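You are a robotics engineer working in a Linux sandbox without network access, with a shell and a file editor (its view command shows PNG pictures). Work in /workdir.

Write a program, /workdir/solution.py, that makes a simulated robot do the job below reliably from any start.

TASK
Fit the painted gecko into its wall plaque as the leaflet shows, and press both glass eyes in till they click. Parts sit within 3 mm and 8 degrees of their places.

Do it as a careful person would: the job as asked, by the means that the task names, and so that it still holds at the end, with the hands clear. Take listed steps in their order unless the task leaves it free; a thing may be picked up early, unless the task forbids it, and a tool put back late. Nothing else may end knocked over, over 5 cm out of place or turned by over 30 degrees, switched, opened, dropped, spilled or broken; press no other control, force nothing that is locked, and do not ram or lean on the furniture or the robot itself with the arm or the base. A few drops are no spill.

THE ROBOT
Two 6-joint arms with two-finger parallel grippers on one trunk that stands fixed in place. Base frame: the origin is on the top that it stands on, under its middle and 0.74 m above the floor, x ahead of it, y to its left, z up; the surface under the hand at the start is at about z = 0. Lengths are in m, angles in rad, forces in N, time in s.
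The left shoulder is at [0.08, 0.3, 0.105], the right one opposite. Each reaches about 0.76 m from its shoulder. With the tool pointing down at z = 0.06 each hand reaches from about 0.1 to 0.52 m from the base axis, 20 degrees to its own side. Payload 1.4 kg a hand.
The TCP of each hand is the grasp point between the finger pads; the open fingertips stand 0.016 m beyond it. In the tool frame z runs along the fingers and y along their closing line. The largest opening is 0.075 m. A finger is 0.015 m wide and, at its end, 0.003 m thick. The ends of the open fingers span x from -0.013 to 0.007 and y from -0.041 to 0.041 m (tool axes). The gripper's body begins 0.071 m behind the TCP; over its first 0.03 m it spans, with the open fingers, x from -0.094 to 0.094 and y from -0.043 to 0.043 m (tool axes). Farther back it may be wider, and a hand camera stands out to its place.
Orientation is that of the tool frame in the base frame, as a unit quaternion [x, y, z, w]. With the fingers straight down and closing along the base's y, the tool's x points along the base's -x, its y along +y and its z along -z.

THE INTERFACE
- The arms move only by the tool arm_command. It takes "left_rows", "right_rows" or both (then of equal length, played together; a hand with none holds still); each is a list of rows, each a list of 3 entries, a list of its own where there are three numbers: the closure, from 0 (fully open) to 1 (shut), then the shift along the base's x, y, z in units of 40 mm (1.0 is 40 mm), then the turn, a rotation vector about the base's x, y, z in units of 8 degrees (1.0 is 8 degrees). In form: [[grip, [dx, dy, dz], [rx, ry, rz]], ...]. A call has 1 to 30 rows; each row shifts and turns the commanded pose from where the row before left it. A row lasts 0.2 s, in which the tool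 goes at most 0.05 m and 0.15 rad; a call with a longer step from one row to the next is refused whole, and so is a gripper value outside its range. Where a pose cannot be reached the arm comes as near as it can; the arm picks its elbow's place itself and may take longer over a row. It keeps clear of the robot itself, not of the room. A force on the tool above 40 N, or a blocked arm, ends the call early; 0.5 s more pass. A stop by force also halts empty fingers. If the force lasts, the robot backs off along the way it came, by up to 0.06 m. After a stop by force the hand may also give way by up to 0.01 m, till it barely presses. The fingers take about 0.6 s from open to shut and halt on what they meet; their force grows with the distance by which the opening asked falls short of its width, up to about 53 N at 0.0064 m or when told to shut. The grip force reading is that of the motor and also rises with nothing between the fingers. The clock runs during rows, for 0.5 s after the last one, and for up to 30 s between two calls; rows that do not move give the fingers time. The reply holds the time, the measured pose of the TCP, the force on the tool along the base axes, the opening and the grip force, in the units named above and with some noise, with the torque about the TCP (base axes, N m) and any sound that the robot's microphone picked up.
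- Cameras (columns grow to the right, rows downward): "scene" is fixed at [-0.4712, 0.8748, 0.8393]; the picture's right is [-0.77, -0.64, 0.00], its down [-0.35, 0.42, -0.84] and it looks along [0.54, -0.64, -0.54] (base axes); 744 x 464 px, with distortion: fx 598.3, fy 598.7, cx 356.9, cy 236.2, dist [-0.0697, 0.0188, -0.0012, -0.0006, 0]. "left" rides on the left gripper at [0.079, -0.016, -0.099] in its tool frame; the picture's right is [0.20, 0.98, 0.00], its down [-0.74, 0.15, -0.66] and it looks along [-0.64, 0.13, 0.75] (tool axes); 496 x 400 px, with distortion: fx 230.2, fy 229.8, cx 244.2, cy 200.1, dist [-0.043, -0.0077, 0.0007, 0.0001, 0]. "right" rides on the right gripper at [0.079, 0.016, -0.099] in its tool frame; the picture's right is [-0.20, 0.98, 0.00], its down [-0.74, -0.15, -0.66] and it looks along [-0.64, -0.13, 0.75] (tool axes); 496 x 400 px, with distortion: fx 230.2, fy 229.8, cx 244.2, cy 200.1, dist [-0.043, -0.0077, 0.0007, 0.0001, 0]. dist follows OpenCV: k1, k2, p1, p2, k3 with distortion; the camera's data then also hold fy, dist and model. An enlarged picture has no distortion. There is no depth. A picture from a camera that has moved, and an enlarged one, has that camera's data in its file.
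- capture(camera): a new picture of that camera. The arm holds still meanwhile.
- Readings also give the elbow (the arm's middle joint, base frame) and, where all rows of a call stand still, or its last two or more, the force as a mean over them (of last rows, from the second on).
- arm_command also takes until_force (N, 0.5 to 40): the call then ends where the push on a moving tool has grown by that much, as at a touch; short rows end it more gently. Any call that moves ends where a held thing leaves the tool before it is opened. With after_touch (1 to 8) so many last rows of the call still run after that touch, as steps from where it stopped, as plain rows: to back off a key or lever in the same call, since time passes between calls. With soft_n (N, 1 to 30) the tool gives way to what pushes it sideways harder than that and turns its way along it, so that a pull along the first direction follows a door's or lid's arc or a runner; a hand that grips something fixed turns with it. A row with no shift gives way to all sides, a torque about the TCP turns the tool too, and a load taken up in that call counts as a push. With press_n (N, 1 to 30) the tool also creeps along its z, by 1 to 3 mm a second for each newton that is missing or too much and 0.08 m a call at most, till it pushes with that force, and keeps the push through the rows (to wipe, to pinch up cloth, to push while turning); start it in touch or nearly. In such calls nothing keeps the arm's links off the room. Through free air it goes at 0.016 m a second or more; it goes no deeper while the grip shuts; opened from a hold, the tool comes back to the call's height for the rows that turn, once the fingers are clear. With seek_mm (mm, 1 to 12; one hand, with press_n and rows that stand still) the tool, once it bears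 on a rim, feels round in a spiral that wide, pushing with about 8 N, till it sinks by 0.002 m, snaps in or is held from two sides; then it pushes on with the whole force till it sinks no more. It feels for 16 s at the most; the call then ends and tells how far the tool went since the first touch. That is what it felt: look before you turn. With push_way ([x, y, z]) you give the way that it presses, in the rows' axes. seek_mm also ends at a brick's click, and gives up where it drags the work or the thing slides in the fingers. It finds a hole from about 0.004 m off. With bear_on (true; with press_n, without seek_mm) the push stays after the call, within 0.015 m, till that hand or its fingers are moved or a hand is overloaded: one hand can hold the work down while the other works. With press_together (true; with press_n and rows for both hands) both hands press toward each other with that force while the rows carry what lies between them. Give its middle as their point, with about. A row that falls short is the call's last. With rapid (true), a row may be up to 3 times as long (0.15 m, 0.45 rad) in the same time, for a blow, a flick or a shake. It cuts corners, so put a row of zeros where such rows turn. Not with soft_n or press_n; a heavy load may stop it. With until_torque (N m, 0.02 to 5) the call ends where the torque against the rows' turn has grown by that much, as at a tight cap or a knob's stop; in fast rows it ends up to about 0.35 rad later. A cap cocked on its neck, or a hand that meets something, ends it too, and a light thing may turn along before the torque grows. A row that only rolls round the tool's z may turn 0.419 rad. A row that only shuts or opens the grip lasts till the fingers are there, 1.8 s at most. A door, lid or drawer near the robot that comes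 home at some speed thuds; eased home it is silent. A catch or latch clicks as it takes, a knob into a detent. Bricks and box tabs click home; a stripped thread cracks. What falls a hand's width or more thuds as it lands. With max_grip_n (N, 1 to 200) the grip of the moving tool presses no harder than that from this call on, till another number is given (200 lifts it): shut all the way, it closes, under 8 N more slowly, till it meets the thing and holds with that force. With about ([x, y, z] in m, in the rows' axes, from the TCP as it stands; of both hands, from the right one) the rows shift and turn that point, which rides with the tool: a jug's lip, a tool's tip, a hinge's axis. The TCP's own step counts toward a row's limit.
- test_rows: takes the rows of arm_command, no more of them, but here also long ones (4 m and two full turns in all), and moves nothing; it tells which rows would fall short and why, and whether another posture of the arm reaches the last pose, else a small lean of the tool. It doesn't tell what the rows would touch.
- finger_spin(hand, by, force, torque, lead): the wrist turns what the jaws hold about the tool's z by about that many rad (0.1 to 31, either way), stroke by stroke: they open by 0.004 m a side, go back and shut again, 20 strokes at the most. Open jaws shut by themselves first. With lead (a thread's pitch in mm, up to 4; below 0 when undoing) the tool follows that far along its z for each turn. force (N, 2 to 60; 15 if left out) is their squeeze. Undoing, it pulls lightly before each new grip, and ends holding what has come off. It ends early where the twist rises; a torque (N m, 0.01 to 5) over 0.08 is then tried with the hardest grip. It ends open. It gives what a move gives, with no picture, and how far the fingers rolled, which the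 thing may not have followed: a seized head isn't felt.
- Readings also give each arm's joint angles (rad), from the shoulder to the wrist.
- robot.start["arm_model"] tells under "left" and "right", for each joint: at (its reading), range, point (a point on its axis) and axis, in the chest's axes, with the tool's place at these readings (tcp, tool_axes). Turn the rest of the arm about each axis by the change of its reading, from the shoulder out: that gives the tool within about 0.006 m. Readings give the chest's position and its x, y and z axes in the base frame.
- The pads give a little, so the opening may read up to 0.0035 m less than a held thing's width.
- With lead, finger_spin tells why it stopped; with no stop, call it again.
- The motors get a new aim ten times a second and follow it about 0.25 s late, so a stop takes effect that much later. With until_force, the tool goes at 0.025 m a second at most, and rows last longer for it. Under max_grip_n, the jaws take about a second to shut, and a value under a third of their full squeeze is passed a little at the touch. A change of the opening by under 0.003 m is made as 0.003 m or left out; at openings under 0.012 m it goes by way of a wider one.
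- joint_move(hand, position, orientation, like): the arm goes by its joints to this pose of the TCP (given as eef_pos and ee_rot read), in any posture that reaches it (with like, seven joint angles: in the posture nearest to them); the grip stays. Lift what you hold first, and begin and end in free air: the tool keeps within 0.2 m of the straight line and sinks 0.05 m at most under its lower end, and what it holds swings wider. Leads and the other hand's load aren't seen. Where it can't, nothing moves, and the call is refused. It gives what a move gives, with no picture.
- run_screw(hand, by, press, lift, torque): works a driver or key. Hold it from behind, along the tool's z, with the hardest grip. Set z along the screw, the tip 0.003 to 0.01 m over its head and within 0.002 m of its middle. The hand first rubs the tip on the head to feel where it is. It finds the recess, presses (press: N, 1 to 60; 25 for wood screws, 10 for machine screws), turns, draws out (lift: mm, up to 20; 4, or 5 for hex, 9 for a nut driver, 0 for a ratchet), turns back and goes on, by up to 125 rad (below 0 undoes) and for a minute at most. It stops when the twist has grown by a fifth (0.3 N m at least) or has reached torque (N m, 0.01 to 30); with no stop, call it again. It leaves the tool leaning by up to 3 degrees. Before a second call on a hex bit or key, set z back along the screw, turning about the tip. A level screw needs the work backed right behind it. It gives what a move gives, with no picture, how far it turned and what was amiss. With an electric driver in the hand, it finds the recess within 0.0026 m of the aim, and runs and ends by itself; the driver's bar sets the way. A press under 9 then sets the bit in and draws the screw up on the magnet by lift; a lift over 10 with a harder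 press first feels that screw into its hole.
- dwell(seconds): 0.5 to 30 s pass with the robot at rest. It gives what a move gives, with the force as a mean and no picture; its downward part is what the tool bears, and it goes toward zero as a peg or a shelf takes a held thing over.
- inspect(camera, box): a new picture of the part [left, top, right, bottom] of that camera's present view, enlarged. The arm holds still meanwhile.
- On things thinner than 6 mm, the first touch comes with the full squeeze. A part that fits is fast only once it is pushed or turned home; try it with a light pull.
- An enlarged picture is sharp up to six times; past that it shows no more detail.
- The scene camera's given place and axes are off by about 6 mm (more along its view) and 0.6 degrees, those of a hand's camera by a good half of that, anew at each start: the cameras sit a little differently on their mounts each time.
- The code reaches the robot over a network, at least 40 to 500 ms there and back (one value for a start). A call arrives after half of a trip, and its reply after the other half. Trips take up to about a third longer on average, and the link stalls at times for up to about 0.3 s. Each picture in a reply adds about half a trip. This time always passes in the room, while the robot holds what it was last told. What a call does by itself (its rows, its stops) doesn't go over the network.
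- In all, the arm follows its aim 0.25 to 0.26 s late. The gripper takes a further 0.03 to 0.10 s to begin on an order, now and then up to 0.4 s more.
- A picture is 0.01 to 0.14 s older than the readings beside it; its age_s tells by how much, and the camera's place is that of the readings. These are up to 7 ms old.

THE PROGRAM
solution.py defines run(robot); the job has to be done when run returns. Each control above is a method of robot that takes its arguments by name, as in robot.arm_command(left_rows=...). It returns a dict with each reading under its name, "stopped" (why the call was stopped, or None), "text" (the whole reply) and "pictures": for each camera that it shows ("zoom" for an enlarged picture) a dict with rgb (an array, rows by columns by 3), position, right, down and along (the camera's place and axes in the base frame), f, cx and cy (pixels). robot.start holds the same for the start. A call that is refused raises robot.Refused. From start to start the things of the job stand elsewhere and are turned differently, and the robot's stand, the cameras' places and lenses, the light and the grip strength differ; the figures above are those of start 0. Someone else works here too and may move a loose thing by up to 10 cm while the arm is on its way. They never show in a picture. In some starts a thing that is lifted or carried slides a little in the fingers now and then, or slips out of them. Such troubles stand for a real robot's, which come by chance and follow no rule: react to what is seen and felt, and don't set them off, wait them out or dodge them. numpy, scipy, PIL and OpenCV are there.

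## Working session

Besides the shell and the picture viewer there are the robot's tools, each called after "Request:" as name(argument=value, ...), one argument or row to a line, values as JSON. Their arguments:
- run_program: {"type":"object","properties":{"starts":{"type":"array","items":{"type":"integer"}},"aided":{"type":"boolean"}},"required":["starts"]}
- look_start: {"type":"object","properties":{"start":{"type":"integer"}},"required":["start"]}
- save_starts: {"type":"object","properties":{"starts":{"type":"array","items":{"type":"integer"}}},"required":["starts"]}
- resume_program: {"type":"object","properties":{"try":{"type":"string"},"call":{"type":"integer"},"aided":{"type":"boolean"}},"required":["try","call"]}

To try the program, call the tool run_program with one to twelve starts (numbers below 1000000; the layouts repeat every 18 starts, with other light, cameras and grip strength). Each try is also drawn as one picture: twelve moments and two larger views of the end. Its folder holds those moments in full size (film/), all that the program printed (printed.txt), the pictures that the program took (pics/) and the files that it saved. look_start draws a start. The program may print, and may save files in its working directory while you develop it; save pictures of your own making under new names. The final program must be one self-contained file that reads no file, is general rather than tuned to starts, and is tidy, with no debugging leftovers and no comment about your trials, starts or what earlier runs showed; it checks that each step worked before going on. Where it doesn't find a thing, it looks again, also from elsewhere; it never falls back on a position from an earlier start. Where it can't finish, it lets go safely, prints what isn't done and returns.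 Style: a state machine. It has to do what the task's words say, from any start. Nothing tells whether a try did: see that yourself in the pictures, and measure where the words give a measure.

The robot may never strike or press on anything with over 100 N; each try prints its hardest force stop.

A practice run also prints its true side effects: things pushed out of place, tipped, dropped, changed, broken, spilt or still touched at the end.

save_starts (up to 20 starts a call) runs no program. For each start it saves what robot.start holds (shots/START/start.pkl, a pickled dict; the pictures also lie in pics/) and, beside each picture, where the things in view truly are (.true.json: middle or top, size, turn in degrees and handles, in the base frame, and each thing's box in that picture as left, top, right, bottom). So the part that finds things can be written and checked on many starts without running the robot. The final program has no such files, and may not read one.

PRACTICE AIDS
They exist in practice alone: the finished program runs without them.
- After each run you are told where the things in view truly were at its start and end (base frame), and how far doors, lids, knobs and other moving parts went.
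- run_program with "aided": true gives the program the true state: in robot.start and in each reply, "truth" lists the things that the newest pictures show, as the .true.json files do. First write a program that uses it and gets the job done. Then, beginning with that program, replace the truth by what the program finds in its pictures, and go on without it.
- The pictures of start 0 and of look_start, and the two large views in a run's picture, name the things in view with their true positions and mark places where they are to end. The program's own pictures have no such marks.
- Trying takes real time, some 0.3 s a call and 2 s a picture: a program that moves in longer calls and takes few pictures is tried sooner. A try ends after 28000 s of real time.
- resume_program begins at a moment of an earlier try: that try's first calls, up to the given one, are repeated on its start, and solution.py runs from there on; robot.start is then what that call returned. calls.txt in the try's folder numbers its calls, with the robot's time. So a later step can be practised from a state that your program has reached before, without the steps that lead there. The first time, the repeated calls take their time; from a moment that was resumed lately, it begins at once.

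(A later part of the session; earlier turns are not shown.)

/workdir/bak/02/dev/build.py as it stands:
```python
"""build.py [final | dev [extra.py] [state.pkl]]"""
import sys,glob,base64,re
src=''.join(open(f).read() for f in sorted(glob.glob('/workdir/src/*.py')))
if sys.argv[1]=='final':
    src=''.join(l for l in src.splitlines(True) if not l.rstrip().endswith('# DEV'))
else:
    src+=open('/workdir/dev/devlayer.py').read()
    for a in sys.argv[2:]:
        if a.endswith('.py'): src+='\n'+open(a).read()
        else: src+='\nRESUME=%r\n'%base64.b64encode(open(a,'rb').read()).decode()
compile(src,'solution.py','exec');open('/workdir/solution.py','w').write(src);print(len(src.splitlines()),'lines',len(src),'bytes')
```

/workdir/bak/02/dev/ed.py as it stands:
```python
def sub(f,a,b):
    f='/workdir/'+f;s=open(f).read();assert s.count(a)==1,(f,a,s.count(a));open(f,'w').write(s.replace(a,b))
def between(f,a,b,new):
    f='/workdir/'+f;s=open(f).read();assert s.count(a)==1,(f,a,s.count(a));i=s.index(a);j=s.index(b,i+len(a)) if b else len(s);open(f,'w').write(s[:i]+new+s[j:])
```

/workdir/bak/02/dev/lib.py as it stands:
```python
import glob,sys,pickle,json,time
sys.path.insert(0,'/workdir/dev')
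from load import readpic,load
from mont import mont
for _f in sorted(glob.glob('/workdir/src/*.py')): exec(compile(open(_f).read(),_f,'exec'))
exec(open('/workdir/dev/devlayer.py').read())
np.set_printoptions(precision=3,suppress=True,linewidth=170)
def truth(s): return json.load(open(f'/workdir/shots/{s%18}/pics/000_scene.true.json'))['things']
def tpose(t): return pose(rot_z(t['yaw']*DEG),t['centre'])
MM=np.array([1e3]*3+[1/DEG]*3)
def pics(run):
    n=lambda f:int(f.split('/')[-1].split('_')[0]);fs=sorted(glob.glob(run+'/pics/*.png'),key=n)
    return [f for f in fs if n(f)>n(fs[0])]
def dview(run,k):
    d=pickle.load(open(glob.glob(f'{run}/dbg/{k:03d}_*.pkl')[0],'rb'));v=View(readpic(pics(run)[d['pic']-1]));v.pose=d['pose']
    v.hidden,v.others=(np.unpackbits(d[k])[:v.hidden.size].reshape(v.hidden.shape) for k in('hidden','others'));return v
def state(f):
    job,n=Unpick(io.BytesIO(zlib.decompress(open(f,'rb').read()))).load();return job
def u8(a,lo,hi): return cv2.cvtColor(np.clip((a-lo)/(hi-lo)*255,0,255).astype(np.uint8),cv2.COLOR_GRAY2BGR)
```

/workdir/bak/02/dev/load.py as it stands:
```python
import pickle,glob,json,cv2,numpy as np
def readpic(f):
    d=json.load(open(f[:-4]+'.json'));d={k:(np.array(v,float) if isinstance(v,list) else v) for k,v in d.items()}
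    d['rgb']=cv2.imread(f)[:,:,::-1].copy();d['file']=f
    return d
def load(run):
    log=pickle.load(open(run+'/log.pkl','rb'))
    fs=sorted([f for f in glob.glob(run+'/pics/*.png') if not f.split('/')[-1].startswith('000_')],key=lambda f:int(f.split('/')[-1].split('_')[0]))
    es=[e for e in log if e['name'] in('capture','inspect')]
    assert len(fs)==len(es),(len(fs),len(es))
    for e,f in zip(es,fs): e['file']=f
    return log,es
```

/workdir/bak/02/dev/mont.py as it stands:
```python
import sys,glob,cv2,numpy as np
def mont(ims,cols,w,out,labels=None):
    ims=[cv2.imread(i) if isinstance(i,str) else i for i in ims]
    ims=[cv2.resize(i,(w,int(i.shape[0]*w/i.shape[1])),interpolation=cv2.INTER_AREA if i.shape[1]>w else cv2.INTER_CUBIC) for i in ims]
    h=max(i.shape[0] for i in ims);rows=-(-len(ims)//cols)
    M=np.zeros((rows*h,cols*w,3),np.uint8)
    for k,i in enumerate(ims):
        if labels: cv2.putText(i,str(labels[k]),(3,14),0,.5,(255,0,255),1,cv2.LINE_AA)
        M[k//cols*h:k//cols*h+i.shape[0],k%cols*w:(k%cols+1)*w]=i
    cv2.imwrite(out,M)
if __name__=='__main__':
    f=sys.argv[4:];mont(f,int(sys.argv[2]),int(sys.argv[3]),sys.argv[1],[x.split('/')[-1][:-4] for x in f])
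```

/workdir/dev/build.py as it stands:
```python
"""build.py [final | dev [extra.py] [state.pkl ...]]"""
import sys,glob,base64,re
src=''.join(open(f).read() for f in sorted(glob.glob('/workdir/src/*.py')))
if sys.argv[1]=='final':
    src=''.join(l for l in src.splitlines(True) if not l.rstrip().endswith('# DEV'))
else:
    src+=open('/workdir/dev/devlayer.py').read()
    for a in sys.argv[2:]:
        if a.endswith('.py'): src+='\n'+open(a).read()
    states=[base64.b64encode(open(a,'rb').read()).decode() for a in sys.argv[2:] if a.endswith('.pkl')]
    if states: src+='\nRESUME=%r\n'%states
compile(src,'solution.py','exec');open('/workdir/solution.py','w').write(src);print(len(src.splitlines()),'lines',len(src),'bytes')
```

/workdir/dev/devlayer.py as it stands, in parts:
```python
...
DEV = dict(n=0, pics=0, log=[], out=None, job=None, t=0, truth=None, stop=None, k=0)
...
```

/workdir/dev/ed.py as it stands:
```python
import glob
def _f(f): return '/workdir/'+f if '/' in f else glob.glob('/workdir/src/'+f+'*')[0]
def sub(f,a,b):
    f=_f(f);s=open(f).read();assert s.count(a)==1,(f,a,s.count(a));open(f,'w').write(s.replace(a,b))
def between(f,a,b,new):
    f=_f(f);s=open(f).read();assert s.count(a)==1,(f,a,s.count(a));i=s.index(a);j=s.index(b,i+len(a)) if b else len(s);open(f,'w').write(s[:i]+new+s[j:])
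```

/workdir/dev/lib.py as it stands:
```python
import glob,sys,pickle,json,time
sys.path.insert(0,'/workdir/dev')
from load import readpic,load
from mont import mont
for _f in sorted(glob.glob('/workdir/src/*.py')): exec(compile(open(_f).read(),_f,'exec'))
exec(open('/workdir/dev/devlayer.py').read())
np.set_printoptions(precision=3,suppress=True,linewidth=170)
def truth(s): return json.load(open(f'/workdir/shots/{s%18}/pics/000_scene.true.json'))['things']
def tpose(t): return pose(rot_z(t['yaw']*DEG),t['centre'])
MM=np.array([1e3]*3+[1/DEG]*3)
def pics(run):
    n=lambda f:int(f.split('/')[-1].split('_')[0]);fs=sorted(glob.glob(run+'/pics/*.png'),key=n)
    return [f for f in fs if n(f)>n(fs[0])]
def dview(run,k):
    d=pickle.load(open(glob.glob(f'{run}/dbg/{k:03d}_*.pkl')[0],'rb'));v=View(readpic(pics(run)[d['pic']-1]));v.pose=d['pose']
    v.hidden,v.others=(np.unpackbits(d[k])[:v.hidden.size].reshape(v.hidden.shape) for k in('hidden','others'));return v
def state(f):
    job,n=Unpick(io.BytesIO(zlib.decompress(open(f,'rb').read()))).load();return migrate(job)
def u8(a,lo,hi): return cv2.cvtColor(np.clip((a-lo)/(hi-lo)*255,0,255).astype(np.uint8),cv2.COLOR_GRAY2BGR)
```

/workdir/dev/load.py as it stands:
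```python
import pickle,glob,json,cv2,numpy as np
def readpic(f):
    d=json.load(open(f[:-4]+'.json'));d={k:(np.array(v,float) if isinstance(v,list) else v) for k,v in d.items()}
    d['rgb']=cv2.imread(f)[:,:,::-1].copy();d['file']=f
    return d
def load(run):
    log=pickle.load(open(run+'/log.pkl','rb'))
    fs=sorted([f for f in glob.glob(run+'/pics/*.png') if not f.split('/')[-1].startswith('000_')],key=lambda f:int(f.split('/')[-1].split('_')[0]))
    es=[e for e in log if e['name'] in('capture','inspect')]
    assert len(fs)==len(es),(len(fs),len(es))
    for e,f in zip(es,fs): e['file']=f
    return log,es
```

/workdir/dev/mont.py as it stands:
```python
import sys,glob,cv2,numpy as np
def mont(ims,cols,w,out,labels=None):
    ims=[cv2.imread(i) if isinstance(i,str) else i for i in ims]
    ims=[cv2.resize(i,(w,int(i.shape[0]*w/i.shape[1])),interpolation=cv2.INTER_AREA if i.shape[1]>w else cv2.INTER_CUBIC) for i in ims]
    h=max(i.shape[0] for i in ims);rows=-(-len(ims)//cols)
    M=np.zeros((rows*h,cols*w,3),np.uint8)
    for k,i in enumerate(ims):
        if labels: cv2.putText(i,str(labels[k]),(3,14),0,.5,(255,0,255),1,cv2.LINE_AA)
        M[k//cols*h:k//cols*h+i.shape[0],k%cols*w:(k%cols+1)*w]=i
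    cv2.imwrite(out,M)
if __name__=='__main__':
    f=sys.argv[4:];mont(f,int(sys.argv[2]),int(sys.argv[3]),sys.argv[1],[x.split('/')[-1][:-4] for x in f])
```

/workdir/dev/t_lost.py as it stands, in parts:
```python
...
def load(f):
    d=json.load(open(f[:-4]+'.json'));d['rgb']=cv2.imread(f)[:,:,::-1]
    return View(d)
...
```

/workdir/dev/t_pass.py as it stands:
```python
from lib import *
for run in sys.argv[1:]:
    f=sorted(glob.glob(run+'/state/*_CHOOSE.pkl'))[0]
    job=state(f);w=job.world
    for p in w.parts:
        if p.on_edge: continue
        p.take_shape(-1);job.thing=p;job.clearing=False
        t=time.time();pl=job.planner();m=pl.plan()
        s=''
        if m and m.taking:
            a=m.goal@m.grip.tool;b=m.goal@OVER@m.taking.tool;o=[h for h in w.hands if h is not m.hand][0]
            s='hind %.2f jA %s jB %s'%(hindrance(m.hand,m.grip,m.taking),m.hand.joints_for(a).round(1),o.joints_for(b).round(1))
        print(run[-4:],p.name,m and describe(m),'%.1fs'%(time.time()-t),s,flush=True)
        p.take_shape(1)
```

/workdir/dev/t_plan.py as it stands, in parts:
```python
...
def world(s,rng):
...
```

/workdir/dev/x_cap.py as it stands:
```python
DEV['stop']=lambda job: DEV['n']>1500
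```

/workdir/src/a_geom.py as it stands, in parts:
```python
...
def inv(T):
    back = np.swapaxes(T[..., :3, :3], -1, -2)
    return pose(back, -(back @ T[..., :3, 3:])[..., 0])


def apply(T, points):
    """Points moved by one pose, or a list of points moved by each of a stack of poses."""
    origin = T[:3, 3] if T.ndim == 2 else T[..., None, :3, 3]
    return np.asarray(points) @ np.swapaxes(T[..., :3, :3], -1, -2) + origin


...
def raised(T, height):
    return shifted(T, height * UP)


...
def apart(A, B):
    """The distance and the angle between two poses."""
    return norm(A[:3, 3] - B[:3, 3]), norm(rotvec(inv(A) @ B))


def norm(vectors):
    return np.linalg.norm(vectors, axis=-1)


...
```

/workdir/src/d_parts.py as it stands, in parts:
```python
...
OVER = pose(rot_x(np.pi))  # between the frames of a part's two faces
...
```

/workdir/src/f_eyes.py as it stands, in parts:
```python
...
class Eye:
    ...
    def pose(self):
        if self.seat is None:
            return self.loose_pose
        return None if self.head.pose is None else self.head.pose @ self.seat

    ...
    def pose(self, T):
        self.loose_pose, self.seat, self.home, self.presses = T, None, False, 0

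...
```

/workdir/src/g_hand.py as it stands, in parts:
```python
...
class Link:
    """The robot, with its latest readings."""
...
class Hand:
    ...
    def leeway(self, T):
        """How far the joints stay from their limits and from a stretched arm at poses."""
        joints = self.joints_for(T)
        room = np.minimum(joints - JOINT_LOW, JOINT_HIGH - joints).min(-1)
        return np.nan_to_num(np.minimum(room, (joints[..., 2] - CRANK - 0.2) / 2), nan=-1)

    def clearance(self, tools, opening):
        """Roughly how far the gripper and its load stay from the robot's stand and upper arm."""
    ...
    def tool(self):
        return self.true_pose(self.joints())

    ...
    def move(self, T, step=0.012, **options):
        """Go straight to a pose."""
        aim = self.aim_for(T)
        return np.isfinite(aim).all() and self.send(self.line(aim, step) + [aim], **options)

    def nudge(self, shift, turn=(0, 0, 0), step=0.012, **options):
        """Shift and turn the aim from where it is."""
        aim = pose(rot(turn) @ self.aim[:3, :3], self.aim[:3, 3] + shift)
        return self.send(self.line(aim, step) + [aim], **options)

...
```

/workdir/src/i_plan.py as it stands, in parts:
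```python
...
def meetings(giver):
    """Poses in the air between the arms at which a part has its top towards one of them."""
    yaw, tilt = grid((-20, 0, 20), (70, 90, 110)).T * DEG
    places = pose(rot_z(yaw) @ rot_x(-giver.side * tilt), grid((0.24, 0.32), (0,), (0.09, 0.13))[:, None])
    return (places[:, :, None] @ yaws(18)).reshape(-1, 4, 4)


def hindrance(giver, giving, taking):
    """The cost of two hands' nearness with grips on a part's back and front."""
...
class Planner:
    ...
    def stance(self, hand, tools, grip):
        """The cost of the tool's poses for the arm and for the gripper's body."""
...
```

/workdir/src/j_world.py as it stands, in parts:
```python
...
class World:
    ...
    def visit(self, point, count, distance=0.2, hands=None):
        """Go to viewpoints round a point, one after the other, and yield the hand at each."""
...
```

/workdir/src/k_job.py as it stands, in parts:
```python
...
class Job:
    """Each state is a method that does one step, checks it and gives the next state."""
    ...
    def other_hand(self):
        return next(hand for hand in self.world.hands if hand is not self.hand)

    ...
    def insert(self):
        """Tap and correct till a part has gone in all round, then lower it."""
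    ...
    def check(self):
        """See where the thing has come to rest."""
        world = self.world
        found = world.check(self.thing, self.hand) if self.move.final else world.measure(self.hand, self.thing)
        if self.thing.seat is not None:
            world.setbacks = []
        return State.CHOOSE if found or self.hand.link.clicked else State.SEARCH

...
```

Request:
run_program(
  starts=[5000],
  aided=true,
)

```text
start 5000: the program ran to its end; ended at 1564 s after 971 calls; force stops 0; side effects: none; picture: runs/035_start5000/film.png
truly, at the start (base frame, m): gecko plaque middle [0.364, 0.063, 0.008], turned -92.0 degrees; gecko body middle [0.386, 0.428, 0.018], turned -32.0 degrees; thick tail piece middle [0.305, -0.342, 0.018], turned -7.0 degrees; curled tail piece middle [0.206, 0.465, 0.008], turned -66.0 degrees; right front leg middle [0.492, -0.35, 0.014], turned -175.0 degrees; left front leg middle [0.385, 0.304, 0.018], turned -105.0 degrees; right hind leg middle [0.197, 0.291, 0.008], turned -36.0 degrees; left hind leg middle [0.339, -0.206, 0.018], turned -59.0 degrees; glass eye middle [0.46, 0.325, 0.021], turned -90.0 degrees; left gecko board middle [0.36, 0.345, 0.009], turned -90.0 degrees; right gecko board middle [0.347, -0.245, 0.005], turned -89.0 degrees; gecko leaflet middle [0.619, 0.035, 0.133], turned -90.0 degrees
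truly, at the end (base frame, m): gecko plaque middle [0.364, 0.063, 0.008], turned -92.0 degrees; gecko body middle [0.363, 0.093, 0.018], turned -92.0 degrees; gecko head middle [0.374, 0.174, 0.018], turned -92.0 degrees; thick tail piece middle [0.364, -0.004, 0.018], turned -92.0 degrees; curled tail piece middle [0.324, -0.033, 0.018], turned -93.0 degrees; right front leg middle [0.411, 0.129, 0.018], turned -92.0 degrees; left front leg middle [0.325, 0.152, 0.018], turned -93.0 degrees; right hind leg middle [0.412, 0.05, 0.018], turned -92.0 degrees; left hind leg middle [0.322, 0.045, 0.018], turned -92.0 degrees; gecko leaflet middle [0.619, 0.035, 0.133], turned -90.0 degrees; left gecko board middle [0.36, 0.345, 0.009], turned -90.0 degrees; right gecko board middle [0.347, -0.245, 0.005], turned -89.0 degrees
The body lay face down and has been passed to the other hand.
-- laid face down: body
Looking for the body.
The body lay face down and has been passed to the other hand.
The head lay face down and has been passed to the other hand.
-- laid face down: head
Looking for the head.
The head lay face down and has been passed to the other hand.
The thick tail lay face down and has been passed to the other hand.
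-- laid face down: thick tail
Looking for the thick tail.
The thick tail lay face down and has been passed to the other hand.
The curled tail lay face down and has been passed to the other hand.
-- laid face down: curled tail
Looking for the curled tail.
469 t778 BACK OFF 0.0112 0.0750
The curled tail lay face down and has been passed to the other hand.
The left front leg lay face down and has been passed to the other hand.
-- laid face down: left front leg
Looking for the left front leg.
The left front leg lay face down and has been passed to the other hand.
638 t1035 BACK OFF 0.0122 0.0750
The right front leg lay face down and has been passed to the other hand.
-- laid face down: right front leg
Looking for the right front leg.
702 t1142 BACK OFF 0.0122 0.0748
The right front leg lay face down and has been passed to the other hand.
The left hind leg lay face down and has been passed to the other hand.
-- laid face down: left hind leg
Looking for the left hind leg.
The left hind leg lay face down and has been passed to the other hand.
The right hind leg lay face down and has been passed to the other hand.
-- laid face down: right hind leg
Looking for the right hind leg.
The right hind leg lay face down and has been passed to the other hand.
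971 t1564 end: calls 971 pics 249 real 2585 cpu 318 MB 397 attempts [2 2 2 2 2 2 2 2 0 0]
```

```bash
cd /workdir && L=runs/035_start5000/log.txt; grep -n "offered\|taker at\|BACK OFF" $L | cut -c1-130 | head -90; for n in $(grep -n "BACK OFF" $L | cut -d: -f1); do echo ----; sed -n "$((n-16)),$((n+8))p" $L | cut -c1-170; done
```

```text
102:91 t136 offered [3.91 0.21 0.62 -0.51 0.19 -0.09]
103:92 t138 taker at [0.14 0.90 -0.19 0.16 0.09 -0.26] [-0.90 -0.20 0.30]
105:93 t138 offered [-0.59 0.05 0.38 0.06 0.07 0.03]
106:95 t141 taker at [0.35 0.79 0.62 -0.19 -0.09 0.17] [-0.20 -1.30 -0.60]
108:96 t141 offered [-0.27 -0.23 0.22 -0.11 0.12 0.04]
109:100 t145 taker at [-0.77 0.90 0.98 -0.10 0.07 -0.00] [0.20 -0.20 1.20]
111:101 t145 offered [0.25 0.45 0.38 0.06 -0.08 -0.09]
112:103 t148 taker at [0.20 0.35 1.05 0.31 0.00 0.02] [-0.70 -0.80 -0.40]
153:145 t222 offered [-1.53 -2.08 1.05 0.18 0.10 0.14]
154:147 t226 taker at [-0.25 -0.41 0.49 -0.04 0.13 -0.28] [-0.2000 0.6000 -0.3000]
156:148 t226 offered [-0.21 0.60 0.52 0.07 0.13 -0.08]
157:150 t229 taker at [0.33 -0.52 -0.27 -0.05 0.03 -0.09] [-0.30 2.10 0.60]
159:151 t229 offered [0.10 -0.03 -0.10 0.11 0.01 -0.21]
160:153 t231 taker at [0.80 -0.35 0.08 0.06 -0.04 -0.32] [-0.80 1.00 0.30]
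162:154 t231 offered [-0.02 -0.02 -0.05 -0.06 -0.03 0.16]
163:155 t233 taker at [-0.32 0.43 -0.79 -0.08 -0.11 0.30] [-0.80 1.30 0.30]
225:198 t306 offered [-2.26 1.30 0.84 0.45 -0.18 0.04]
226:201 t311 taker at [-0.12 0.21 0.80 -0.03 0.02 0.12] [-0.3000 0.4000 -0.5000]
228:202 t311 offered [0.82 0.11 0.17 -0.12 -0.17 0.19]
229:204 t314 taker at [-0.10 0.04 0.03 0.03 0.28 0.11] [-1.00 1.40 0.80]
231:205 t314 offered [0.36 -0.10 -0.24 -0.09 -0.11 -0.10]
232:209 t318 taker at [-0.60 -2.71 0.21 0.45 0.05 0.33] [-0.6000 0.3000 0.2000]
234:210 t318 offered [0.11 -0.02 0.56 -0.05 -0.10 -0.09]
235:212 t321 taker at [-0.08 -0.69 -0.21 0.26 0.18 0.20] [-1.40 0.80 -0.20]
277:254 t396 offered [1.65 -1.42 0.57 -0.53 -0.12 0.24]
278:257 t400 taker at [0.97 -0.47 0.38 -0.07 0.00 -0.33] [-0.60 1.10 0.20]
280:258 t400 offered [-0.27 0.12 0.35 -0.30 0.23 -0.21]
281:260 t403 taker at [0.87 -0.37 0.62 -0.10 0.16 -0.14] [1.10 0.20 -0.80]
283:261 t403 offered [-0.61 0.18 0.02 -0.13 0.06 0.04]
284:263 t406 taker at [-0.38 0.37 0.14 0.06 0.07 0.15] [-0.70 0.40 0.30]
286:264 t406 offered [0.22 -0.28 -0.15 -0.00 0.07 0.08]
287:266 t408 taker at [0.39 0.58 0.01 0.08 -0.04 -0.07] [-0.40 0.30 -2.00]
345:306 t481 offered [2.14 2.81 -0.12 -0.65 -0.57 0.28]
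346:308 t484 taker at [0.07 -0.64 0.78 -0.01 0.09 0.00] [-2.70 1.30 1.70]
348:309 t484 offered [-0.51 -0.46 -0.01 0.18 0.26 -0.20]
349:311 t487 taker at [-0.59 0.09 0.09 -0.01 0.01 -0.22] [-0.80 1.30 -0.50]
351:312 t487 offered [-0.64 -0.34 0.65 0.08 0.37 0.19]
352:315 t490 taker at [-0.56 0.34 0.34 -0.08 0.08 -0.12] [-0.10 -0.30 -0.90]
354:316 t490 offered [0.60 0.12 -0.15 0.10 -0.33 -0.11]
355:319 t494 taker at [-0.03 -0.74 -0.20 0.06 0.04 -0.10] [0.10 0.30 -1.90]
396:359 t568 offered [2.52 -2.45 0.39 -0.15 0.59 0.12]
397:361 t571 taker at [0.67 -0.21 0.35 0.01 -0.10 0.05] [-0.40 -1.30 0.70]
399:362 t571 offered [-1.47 0.83 0.50 0.04 0.42 -0.03]
400:365 t575 taker at [-0.38 -0.90 0.67 0.00 -0.06 -0.02] [0.00 -0.60 -2.40]
402:366 t575 offered [-0.66 0.19 0.12 -0.01 -0.01 0.26]
403:368 t578 taker at [0.66 0.20 0.32 0.06 -0.02 0.08] [-1.30 -0.90 -0.50]
405:369 t578 offered [0.52 0.23 -0.31 0.01 -0.11 -0.13]
406:372 t582 taker at [-0.18 0.39 0.35 -0.02 -0.07 -0.01] [-0.70 -0.90 1.30]
467:417 t671 offered [-2.27 -2.95 -0.68 0.47 0.64 -0.21]
468:418 t673 taker at [-0.05 0.08 0.97 0.11 -0.28 0.03] [6.20 -1.20 0.10]
470:419 t673 offered [-0.03 0.07 -0.23 -0.13 -0.17 0.28]
471:421 t676 taker at [1.09 0.09 0.35 0.03 0.14 0.32] [0.70 -0.30 0.90]
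473:422 t676 offered [1.28 0.16 0.16 -0.00 -0.02 0.02]
474:424 t679 taker at [0.53 0.54 0.22 0.09 0.09 0.23] [1.50 -0.20 0.40]
476:425 t679 offered [0.15 -0.24 0.10 -0.01 -0.02 -0.08]
477:427 t681 taker at [0.04 -0.50 0.69 0.07 -0.11 0.16] [0.20 -0.20 -0.80]
518:469 t778 BACK OFF 0.0112 0.0750
529:476 t789 offered [2.44 -1.98 1.35 -0.62 0.35 -0.14]
530:478 t792 taker at [0.47 -0.20 -0.17 0.00 0.00 -0.01] [-1.80 -0.50 0.90]
532:479 t792 offered [-0.42 0.18 0.24 0.11 0.03 0.11]
533:481 t795 taker at [0.11 -0.14 0.10 -0.01 0.09 0.16] [-1.40 -1.90 0.30]
535:482 t795 offered [-0.05 -0.18 -0.06 0.05 0.05 0.06]
536:484 t798 taker at [0.86 0.57 -0.11 -0.07 0.14 0.05] [-0.70 -0.80 0.30]
538:485 t798 offered [-0.10 0.02 -0.07 -0.04 -0.03 0.07]
539:488 t801 taker at [0.07 0.86 0.19 0.04 0.16 0.15] [-0.70 -1.00 0.10]
598:530 t881 offered [-0.04 -0.67 -1.49 -0.65 1.65 0.02]
599:531 t883 taker at [0.12 0.60 -0.25 0.12 0.32 0.22] [2.30 -0.90 -0.20]
601:532 t883 offered [1.14 -0.57 0.69 0.23 -0.70 -0.20]
602:533 t885 taker at [-0.41 -0.57 -0.00 -0.35 0.13 0.30] [2.00 -1.20 0.90]
604:534 t885 offered [0.32 -0.12 0.61 0.03 -0.22 -0.02]
605:537 t888 taker at [-0.36 0.20 0.37 0.21 -0.31 0.49] [-0.20 0.00 -0.70]
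607:538 t888 offered [-0.16 0.05 0.34 0.07 0.13 -0.18]
608:541 t892 taker at [0.10 -0.82 -0.08 0.02 0.11 0.25] [0.4000 -0.3000 -0.2000]
650:582 t957 offered [0.66 -2.55 1.51 0.57 1.06 0.19]
651:584 t961 taker at [-0.96 0.19 0.21 -0.18 0.00 -0.07] [-0.90 0.20 0.60]
653:585 t961 offered [0.01 0.91 -0.48 0.23 0.08 -0.01]
654:587 t964 taker at [-0.95 0.05 -0.01 -0.02 -0.01 -0.08] [-0.90 1.00 0.20]
656:588 t964 offered [0.33 0.25 -0.12 -0.18 -0.30 -0.01]
657:590 t966 taker at [-0.64 -0.56 -0.32 -0.29 -0.34 -0.05] [-1.00 1.10 0.10]
659:591 t966 offered [0.05 0.01 -0.09 0.03 -0.14 0.02]
660:594 t970 taker at [0.30 -0.35 0.02 -0.27 -0.20 -0.09] [-1.20 0.30 -0.30]
712:638 t1035 BACK OFF 0.0122 0.0750
722:646 t1048 offered [0.18 -2.00 0.86 -0.04 0.32 0.11]
723:649 t1052 taker at [-0.05 -0.96 -0.10 -0.04 -0.02 -0.05] [0.5000 0.3000 -0.3000]
725:650 t1052 offered [-1.19 0.11 0.70 0.10 0.21 -0.11]
726:654 t1057 taker at [-0.02 -0.65 0.37 0.10 -0.23 -0.14] [2.20 -0.40 -0.70]
728:655 t1057 offered [0.04 -0.18 0.09 0.01 0.11 -0.02]
729:657 t1060 taker at [-0.73 -0.82 -0.24 -0.16 0.02 -0.19] [-0.90 0.10 0.00]
731:658 t1060 offered [-0.38 0.19 -0.28 0.00 0.06 0.11]
732:662 t1064 taker at [-0.03 0.60 0.73 -0.18 -0.31 0.20] [0.50 0.00 0.70]
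----
453 t739 == GRASP curled tail
455 t758 calibrate before 0.5147 after 0.5150
455 t758   saw 115 curled tail [1.00 1.00] face -1 [0.2191 0.0612 0.0079] yaw 0.3 tilt 0.3 [72 52]
455 t758 correction [-1.16 0.71 0.42 -0.06 0.00 -0.28]
461 t765 at pick [0.88 -0.27 0.21] [-0.84 -0.42 -0.03 0.12 -0.05 0.18]
462 t766 width 0.0112 0.0125
464 t768   saw 116 curled tail [1.00 1.00]  [0.2173 0.0609 0.0491] yaw -0.0 tilt 0.6 [55 30]
464 t768 hold change [-0.40 -0.29 0.42 -0.02 0.03 -0.07]
464 t768 == CARRY curled tail
464 t768 onward left pass(0.32,0.00,0.13) taker lean -12 c2.8 lean0 w12 gap0 gc0.0
465 t768 go left [0.3190 0.0197 0.1924] 3
467 t778 == MEET curled tail
468 t778   saw 117 curled tail [1.00 0.93]  [0.3160 -0.0022 0.1707] yaw 179.9 tilt 89.3 [55 30]
468 t778 hold change [-0.03 0.00 -0.01 -0.03 -0.02 -0.11]
469 t778 go right [0.3564 -0.1039 0.1912] None
469 t778 == BACK_OFF curled tail
469 t778 BACK OFF 0.0112 0.0750
470 t780 == CARRY curled tail
470 t780 onward left pass(0.32,0.00,0.13) taker lean -12 c4.8 lean0 w12 gap0 gc0.0
471 t780 go left [0.3258 0.0189 0.1924] 1
472 t783 resync left [6.16 1.52 -2.41]
472 t783 == MEET curled tail
473 t783   saw 118 curled tail [1.00 1.00]  [0.3138 -0.0014 0.1723] yaw 160.0 tilt 89.6 [55 30]
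473 t783 hold change [-0.03 -0.00 0.02 -0.00 -0.00 -0.03]
474 t783 go right [0.3170 -0.1107 0.1933] 1
----
621 t1013 plan right front leg right pass(0.32,0.00,0.13) taker lean -12 c4.2 lean-11 w13 gap7 gc0.9
621 t1013 == GRASP right front leg
623 t1018   saw 155 right front leg [1.00 1.00] face 1 [0.4851 -0.3534 0.0135] yaw -176.6 tilt 12.9 [72 41]
623 t1018 correction [-0.60 -1.41 -0.01 -0.02 0.04 0.19]
628 t1024 at pick [-0.23 -0.34 -0.98] [0.18 -0.41 0.97 0.11 0.06 -0.05]
629 t1025 width 0.0122 0.0133
631 t1027   saw 156 right front leg [1.00 1.00]  [0.4842 -0.3532 0.0527] yaw -176.2 tilt 12.9 [48 18]
631 t1027 hold change [0.07 -0.18 0.92 -0.30 0.82 0.39]
631 t1027 == CARRY right front leg
631 t1027 onward right pass(0.32,0.00,0.13) taker lean -12 c4.6 lean0 w13 gap0 gc0.0
632 t1027 go right [0.3154 -0.0177 0.1647] 3
633 t1035 == MEET right front leg
634 t1035   saw 157 right front leg [0.98 0.84]  [0.3218 -0.0016 0.1675] yaw -140.7 tilt 89.7 [48 19]
634 t1035 hold change [-0.05 0.05 -0.06 0.04 -0.04 -0.00]
638 t1035 go left [0.3224 0.1075 0.1615] None
638 t1035 == BACK_OFF right front leg
638 t1035 BACK OFF 0.0122 0.0750
639 t1037 == CARRY right front leg
639 t1037 onward right pass(0.32,0.00,0.13) taker lean -24 c6.8 lean0 w13 gap0 gc0.0
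640 t1037 go right [0.3217 -0.0183 0.1647] 1
641 t1040 == MEET right front leg
642 t1040   saw 158 right front leg [1.00 0.89]  [0.3177 0.0004 0.1695] yaw -120.2 tilt 90.0 [48 19]
642 t1040 hold change [-0.00 0.04 -0.04 0.13 -0.15 -0.00]
643 t1040 go left [0.2819 0.1038 0.1641] 1
645 t1048 == TAKE_OVER right front leg
----
688 t1118 == GRASP right front leg
690 t1128 calibrate before 0.4880 after 0.4879
690 t1128   saw 167 right front leg [1.00 1.00] face -1 [0.2161 0.0613 0.0080] yaw -81.4 tilt 0.2 [72 46]
690 t1128 correction [0.08 -0.01 -0.00 0.02 -0.00 0.08]
692 t1131 at pick [-0.64 -0.71 0.40] [-0.09 0.96 -0.39 0.02 -0.14 0.01]
693 t1132 width 0.0122 0.0133
695 t1134   saw 168 right front leg [1.00 1.00]  [0.2166 0.0594 0.0471] yaw -82.4 tilt 0.8 [36 22]
695 t1134 hold change [0.88 0.79 0.66 0.31 0.11 -0.87]
695 t1134 == CARRY right front leg
695 t1134 onward right pass(0.32,0.00,0.13) taker lean -12 c3.1 lean0 w13 gap0 gc0.0
696 t1134 go right [0.3172 -0.0189 0.1754] 3
697 t1142 == MEET right front leg
698 t1142   saw 169 right front leg [1.00 1.00]  [0.3195 0.0001 0.1709] yaw 140.0 tilt 90.1 [34 21]
698 t1142 hold change [-0.08 -0.10 -0.14 -0.23 -0.24 0.15]
702 t1142 go left [0.3191 0.1092 0.1766] None
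702 t1142 == BACK_OFF right front leg
702 t1142 BACK OFF 0.0122 0.0748
703 t1144 == CARRY right front leg
703 t1144 onward right pass(0.32,0.00,0.13) taker lean -12 c5.0 lean0 w13 gap0 gc0.0
704 t1144 go right [0.3238 -0.0188 0.1755] 1
705 t1147 == MEET right front leg
706 t1147   saw 170 right front leg [1.00 1.00]  [0.3175 -0.0005 0.1714] yaw 160.3 tilt 90.3 [34 21]
706 t1147 hold change [-0.10 -0.10 -0.12 -0.10 -0.00 0.14]
707 t1147 go left [0.2801 0.1020 0.1774] 1
708 t1154 == TAKE_OVER right front leg
```

View /workdir/runs/035_start5000/film.png

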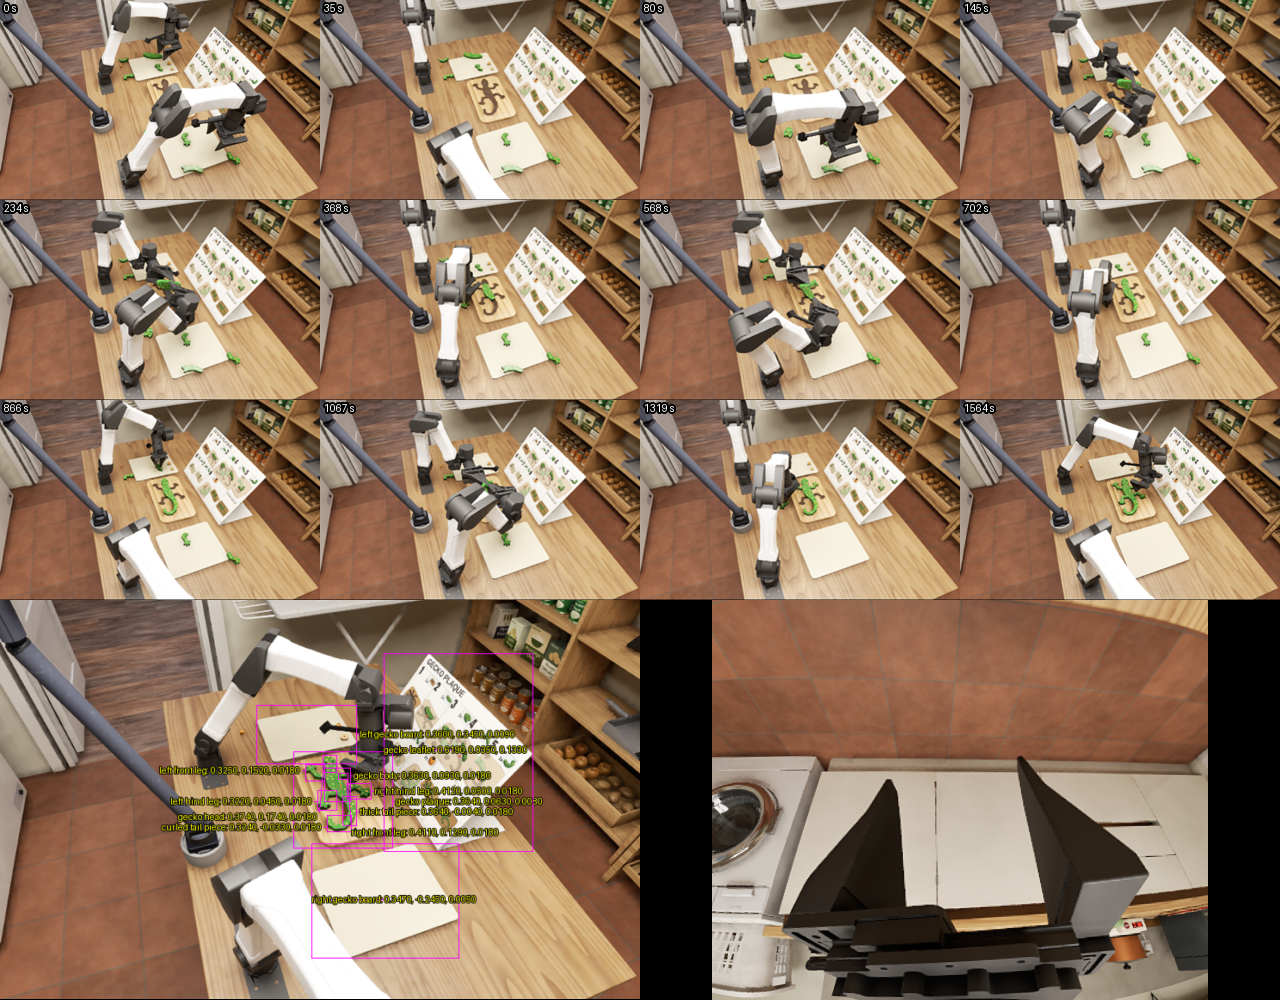

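```bash
cd /workdir && python3 - <<'E'
import pickle
L=pickle.load(open('runs/035_start5000/log.pkl','rb'))
for e in L:
    if e['n'] in (469,635,636,699,700): print(e['n'],e['name'],e['reply']['text'][:520].replace('\n',' | '),'\n')
E
cd dev; python3 - <<'E'
from lib import *
for f in sorted(glob.glob('../runs/035_start5000/state/*_MEET.pkl')):
    job=state(f);m=job.move;t=job.other_hand();g=job.hand
    P=g.tool()@g.hold
    T=P@OVER@raised(m.taking.tool,np.array([[0.09],[0.06],[0.045],[0.02],[0]]))
    print(f[-13:-9],t.name,'leeway',t.leeway(T),'clear',t.clearance(T,0.03),'hind %.2f'%hindrance(g,m.grip,m.taking))
E
```

```text
469 test_rows right hand would fall short: row 15, 16, 17, 18, 19, 20, 21, 22, 23 (row 15: joint 4 at its end (1 is at the shoulder); short by 0.04 m and 0.227 rad; another posture of the arm reaches the last pose) 

635 test_rows left hand would fall short: row 6, 7, 8, 9, 10, 11, 12, 13, 14, 15, 16, 17, 18 (row 6: joint 4 at its end (1 is at the shoulder); short by 0.011 m and 0.052 rad; another posture of the arm reaches the last pose) 

636 test_rows left hand would fall short: row 15, 16, 17, 18, 19, 20, 21, 22, 23 (row 15: joint 4 at its end (1 is at the shoulder); short by 0.03 m and 0.175 rad; another posture of the arm reaches the last pose) 

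699 test_rows left hand would fall short: row 6, 7, 8, 9, 10, 11, 12, 13, 14, 15, 16, 17, 18 (row 6: joint 4 at its end (1 is at the shoulder); short by 0.011 m and 0.052 rad; another posture of the arm reaches the last pose) 

700 test_rows left hand would fall short: row 15, 16, 17, 18, 19, 20, 21, 22, 23 (row 15: joint 4 at its end (1 is at the shoulder); short by 0.028 m and 0.157 rad; another posture of the arm reaches the last pose) 

0087 right leeway [0.366 0.373 0.383 0.367 0.348] clear [0.11  0.125 0.133 0.147 0.158] hind 0.51
0141 left leeway [0.105 0.223 0.262 0.291 0.309] clear [0.112 0.128 0.136 0.15  0.162] hind 0.51
0194 left leeway [0.292 0.399 0.393 0.379 0.371] clear [0.09  0.103 0.11  0.122 0.133] hind 0.00
0250 left leeway [0.11  0.226 0.281 0.37  0.437] clear [0.127 0.141 0.149 0.161 0.171] hind 0.00
0302 left leeway [0.118 0.173 0.206 0.267 0.315] clear [0.095 0.116 0.127 0.144 0.158] hind 0.60
0355 right leeway [0.249 0.26  0.271 0.3   0.33 ] clear [0.09  0.107 0.116 0.131 0.144] hind 0.52
0413 right leeway [0.342 0.348 0.351 0.366 0.388] clear [0.128 0.148 0.158 0.173 0.184] hind 0.86
0467 right leeway [-1.613 -0.361 -0.038  0.133  0.187] clear [0.022 0.084 0.101 0.114 0.121] hind 1.53
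0472 right leeway [0.252 0.361 0.381 0.401 0.414] clear [0.083 0.098 0.106 0.12  0.132] hind 1.53
0526 right leeway [0.261 0.281 0.301 0.345 0.388] clear [0.119 0.138 0.146 0.157 0.164] hind 0.60
0577 left leeway [0.071 0.193 0.242 0.301 0.354] clear [0.083 0.105 0.117 0.138 0.155] hind 0.78
0633 left leeway [-0.663 -1.068 -0.08   0.117  0.184] clear [0.078 0.073 0.132 0.149 0.16 ] hind 2.88
0641 left leeway [0.064 0.188 0.231 0.293 0.337] clear [0.08  0.103 0.115 0.136 0.152] hind 2.71
0697 left leeway [-0.704 -1.298  0.038  0.126  0.193] clear [0.077 0.071 0.132 0.148 0.159] hind 1.63
0705 left leeway [0.068 0.123 0.156 0.219 0.275] clear [0.08  0.103 0.116 0.135 0.15 ] hind 1.48
0759 left leeway [0.34  0.338 0.346 0.372 0.402] clear [0.122 0.142 0.152 0.166 0.176] hind 0.65
0818 left leeway [0.283 0.325 0.337 0.353 0.365] clear [0.079 0.093 0.101 0.115 0.127] hind 1.82
0882 right leeway [0.001 0.169 0.263 0.376 0.373] clear [0.133 0.147 0.154 0.167 0.177] hind 2.36
0933 left leeway [0.104 0.157 0.19  0.252 0.261] clear [0.089 0.112 0.124 0.142 0.158] hind 1.86
```

```bash
cd /workdir && python3 - <<'E'
import sys; sys.path.insert(0,'dev')
from ed import sub
sub('i_plan','''DETOUR = 2.0  # the cost of setting a thing down on its way
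''','''DETOUR = 2.0  # the cost of setting a thing down on its way
STANDOFF = 0.08  # from how far the hands come and go when a part is passed between them
''')
sub('i_plan','''    @cached_property
    def takings(self):
''','''    def facing(self, hand, goals, grip):
        """The cost of a hand's poses at meetings, and at their standoff."""
        return sum(self.stance(hand, goals @ raised(grip.tool, distance), grip) for distance in (0, STANDOFF))

    @cached_property
    def takings(self):
''')
sub('i_plan','self.stance(taker, meetings(giver) @ OVER @ grip.tool, grip)','self.facing(taker, meetings(giver) @ OVER, grip)')
sub('i_plan','costs += self.stance(hand, goals @ grip.tool, grip) + grip.fitting_cost\n        which','costs += self.facing(hand, goals, grip) + grip.fitting_cost\n        which')
sub('k_job','''        far, near = self.thing.pose @ OVER @ raised(grip.tool, np.array([[0.09], [0.02]]))
''','''        far, near = (self.thing.pose @ OVER @ raised(grip.tool, distance) for distance in (STANDOFF, 0.02))
''')
sub('k_job','giver.nudge(-0.08 * front.pose[:3, 2], step=0.01)','giver.nudge(-STANDOFF * front.pose[:3, 2], step=0.01)')
sub('k_job','''        if apart(taker.tool(), self.thing.pose)[0] < 0.09:
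            taker.nudge(-0.08 * self.thing.pose[:3, 2], step=0.01)
''','''        gap = norm(apply(inv(self.thing.pose @ OVER), taker.tool()[:3, 3]) - move.taking.tool[:3, 3])
        if gap < STANDOFF:
            taker.nudge((gap - STANDOFF) * self.thing.pose[:3, 2], step=0.01)
''')
E
cd dev && OMP_NUM_THREADS=1 python3 t_pass.py ../runs/030_start3014 | cut -c1-110 & cd /workdir/dev && OMP_NUM_THREADS=1 python3 t_pass.py ../runs/030_start3019 | cut -c1-110 > /tmp/a.txt; wait; cat /tmp/a.txt; cd /workdir && python3 dev/build.py dev dev/x_cap.py
```

```text
3014 body left pass(0.32,0.00,0.13) taker lean -12 c4.6 lean-36 w41 gap7 gc1.1 6.3s hind 0.23 jA [-0.4  0.3  2
3014 head right pass(0.32,0.00,0.13) taker lean 12 c2.3 lean-12 w49 gap7 gc0.3 2.1s hind 0.00 jA [ 0.4  0.3  2
3014 curled tail left pass(0.32,0.00,0.13) taker lean 12 c4.3 lean-24 w12 gap7 gc0.9 13.1s hind 0.55 jA [-0.4 
3014 left front leg left pass(0.32,0.00,0.13) taker lean -36 c7.8 lean-12 w14 gap7 gc0.9 6.7s hind 0.55 jA [-0
3014 right front leg right pass(0.32,0.00,0.13) taker lean -12 c4.8 lean0 w13 gap7 gc0.6 4.1s hind 1.01 jA [ 0
3014 left hind leg right pass(0.32,0.00,0.13) taker lean 0 c4.7 lean-24 w16 gap7 gc1.2 5.1s hind 1.06 jA [ 0.4
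3014 right hind leg right pass(0.32,0.00,0.13) taker lean -12 c7.3 lean-22 w19 gap7 gc4.6 4.2s hind 0.51 jA [ 
3019 body left pass(0.32,0.00,0.13) taker lean -24 c5.1 lean-12 w41 gap7 gc0.3 6.8s hind 0.52 jA [-0.4  0.4  2
3019 head right pass(0.32,0.00,0.13) taker lean 12 c2.3 lean-12 w49 gap7 gc0.3 3.1s hind 0.00 jA [ 0.4  0.3  2
3019 thick tail right pass(0.32,0.00,0.13) taker lean -24 c4.1 lean-24 w18 gap7 gc0.6 7.7s hind 0.65 jA [ 0.4 
3019 curled tail left pass(0.32,0.00,0.13) taker lean 0 c4.5 lean-24 w12 gap7 gc0.9 18.2s hind 0.66 jA [-0.3  
3019 left front leg left pass(0.32,0.00,0.13) taker lean -36 c7.7 lean-24 w14 gap7 gc0.6 4.9s hind 0.64 jA [-0
3019 right front leg right pass(0.32,0.00,0.13) taker lean -12 c5.2 lean0 w13 gap7 gc0.6 7.0s hind 1.01 jA [ 0
3019 left hind leg right pass(0.32,0.00,0.13) taker lean 0 c4.8 lean-12 w16 gap7 gc0.9 4.8s hind 1.02 jA [ 0.4
3019 right hind leg left pass(0.32,0.00,0.13) taker lean -24 c7.2 lean0 w14 gap7 gc0.6 4.6s hind 1.22 jA [-0.4
2813 lines 142451 bytes
```

Request:
run_program(
  starts=[4021],
  aided=true,
)

```text
start 4021: the program ran to its end; ended at 649 s after 545 calls; force stops 0; side effects: none; picture: runs/036_start4021/film.png
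truly, at the start (base frame, m): gecko plaque middle [0.378, 0.05, 0.008], turned -88.0 degrees; gecko body middle [0.432, 0.435, 0.018], turned -138.0 degrees; gecko head middle [0.515, -0.339, 0.008], turned -51.0 degrees; thick tail piece middle [0.203, -0.185, 0.012], turned 131.0 degrees; curled tail piece middle [0.22, 0.151, 0.008], turned 20.0 degrees; right front leg middle [0.351, -0.338, 0.018], turned -26.0 degrees; left front leg middle [0.385, 0.304, 0.018], turned -105.0 degrees; right hind leg middle [0.522, 0.31, 0.008], turned 125.0 degrees; left hind leg middle [0.353, -0.206, 0.018], turned -60.0 degrees; glass eye middle [0.46, 0.325, 0.021], turned -90.0 degrees; glass eye middle [0.278, 0.493, 0.006], turned -150.0 degrees; left gecko board middle [0.36, 0.345, 0.009], turned -90.0 degrees; right gecko board middle [0.36, -0.245, 0.005], turned -90.0 degrees; gecko leaflet middle [0.626, 0.035, 0.133], turned -87.0 degrees
truly, at the end (base frame, m): gecko plaque middle [0.379, 0.05, 0.008], turned -88.0 degrees; gecko body middle [0.375, 0.081, 0.018], turned -88.0 degrees; gecko head middle [0.381, 0.162, 0.018], turned -88.0 degrees; thick tail piece middle [0.385, -0.016, 0.018], turned -88.0 degrees; curled tail piece middle [0.346, -0.049, 0.018], turned -88.0 degrees; right front leg middle [0.422, 0.12, 0.018], turned -87.0 degrees; left front leg middle [0.333, 0.135, 0.018], turned -88.0 degrees; right hind leg middle [0.428, 0.042, 0.018], turned -88.0 degrees; left hind leg middle [0.338, 0.028, 0.018], turned -87.0 degrees; glass eye middle [0.393, 0.161, 0.029], turned -112.0 degrees; glass eye middle [0.372, 0.161, 0.029], turned -141.0 degrees; left gecko board middle [0.36, 0.345, 0.009], turned -90.0 degrees; right gecko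 board middle [0.36, -0.245, 0.005], turned -90.0 degrees
The eye is set on its socket.
485 t586 HEARD [heard: snap]
The eye has clicked home.
The eye is set on its socket.
527 t634 HEARD [heard: snap]
The eye has clicked home.
Done: both eyes are home, and every part sits within 1.0 mm and 0.8 degrees of its place.
545 t649 end: calls 545 pics 160 real 1041 cpu 59 MB 393 attempts [2 2 1 1 1 2 1 2 2 3]
```

```bash
cd /workdir && cat > dev/x_fall.py <<'E'
DEV['stop']=lambda job: DEV['n']>900 or job.world.parts[3].seat is not None
_survey=Job.survey
def _sv(self):
    s=_survey(self);w=self.world
    for p in w.parts[:2]:
        for hand in w.visit(p.pose[:3,3],1,0.2): w.check(p,hand)
        print(p.name,'seated' if p.seat is not None else 'not seated')
    print('faces',[p.face for p in w.parts])
    return s
Job.survey=_sv
E
python3 dev/build.py dev dev/x_fall.py
```

```text
2822 lines 142791 bytes
```

Request:
resume_program(
  try="034_start4021",
  call=203,
  aided=true,
)

```text
start 4021: the program crashed; ended at 240 s after 0 calls; force stops 0; side effects: none; picture: runs/037_start4021/film.png
truly, at the start (base frame, m): gecko plaque middle [0.378, 0.05, 0.008], turned -88.0 degrees; gecko body middle [0.432, 0.435, 0.018], turned -138.0 degrees; gecko head middle [0.515, -0.339, 0.008], turned -51.0 degrees; thick tail piece middle [0.203, -0.185, 0.012], turned 131.0 degrees; curled tail piece middle [0.22, 0.151, 0.008], turned 20.0 degrees; right front leg middle [0.351, -0.338, 0.018], turned -26.0 degrees; left front leg middle [0.385, 0.304, 0.018], turned -105.0 degrees; right hind leg middle [0.522, 0.31, 0.008], turned 125.0 degrees; left hind leg middle [0.353, -0.206, 0.018], turned -60.0 degrees; glass eye middle [0.46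, 0.325, 0.021], turned -90.0 degrees; glass eye middle [0.278, 0.493, 0.006], turned -150.0 degrees; left gecko board middle [0.36, 0.345, 0.009], turned -90.0 degrees; right gecko board middle [0.36, -0.245, 0.005], turned -90.0 degrees; gecko leaflet middle [0.626, 0.035, 0.133], turned -87.0 degrees
truly, at the end (base frame, m): gecko plaque middle [0.378, 0.05, 0.008], turned -88.0 degrees; gecko body middle [0.375, 0.08, 0.018], turned -87.0 degrees; gecko head middle [0.38, 0.162, 0.018], turned -88.0 degrees; thick tail piece middle [0.252, -0.112, 0.012], turned 137.0 degrees; curled tail piece middle [0.22, 0.151, 0.008], turned 20.0 degrees; right front leg middle [0.351, -0.338, 0.018], turned -26.0 degrees; left front leg middle [0.385, 0.304, 0.018], turned -105.0 degrees; right hind leg middle [0.522, 0.31, 0.008], turned 125.0 degrees; left hind leg middle [0.353, -0.206, 0.018], turned -60.0 degrees; glass eye middle [0.46, 0.325, 0.021], turned -90.0 degrees; glass eye middle [0.278, 0.493, 0.006], turned -150.0 degrees; right gecko board middle [0.36, -0.245, 0.005], turned -90.0 degrees; left gecko board middle [0.36, 0.345, 0.009], turned -90.0 degrees; gecko leaflet middle [0.626, 0.035, 0.133], turned -87.0 degrees
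0 t0 Traceback (most recent call last):
  File "solution.py", line 2788, in dev_run
    else: job = Job(rec)
                ~~~^^^^^
  File "solution.py", line 2200, in __init__
    self.world = World(Link(robot))
                 ~~~~~^^^^^^^^^^^^^
  File "solution.py", line 1824, in __init__
    self.hands = [Hand(link, "left"), Hand(link, "right")]
                  ~~~~^^^^^^^^^^^^^^
  File "solution.py", line 1146, in __init__
    self.lens = View(link.readings["pictures"][name])
                     ~~~~~~~~~~~~~~~~~~~~~~~~~^^^^^^
KeyError: 'left'

Traceback (most recent call last):
  File "solution.py", line 2711, in run
    return dev_run(robot)  # DEV
  File "solution.py", line 2795, in dev_run
    w = DEV['job'].world
        ^^^^^^^^^^^^^^^^
AttributeError: 'NoneType' object has no attribute 'world'
```

```bash
cd /workdir && cat >> dev/x_fall.py <<'E'
_link=Link.__init__
def _li(self,robot):
    _link(self,robot)
    self.readings=dict(self.readings,pictures={c:robot.capture(camera=c)['pictures'][c] for c in ('scene','left','right')})
Link.__init__=_li
E
python3 dev/build.py dev dev/x_fall.py
```

```text
2827 lines 142996 bytes
```

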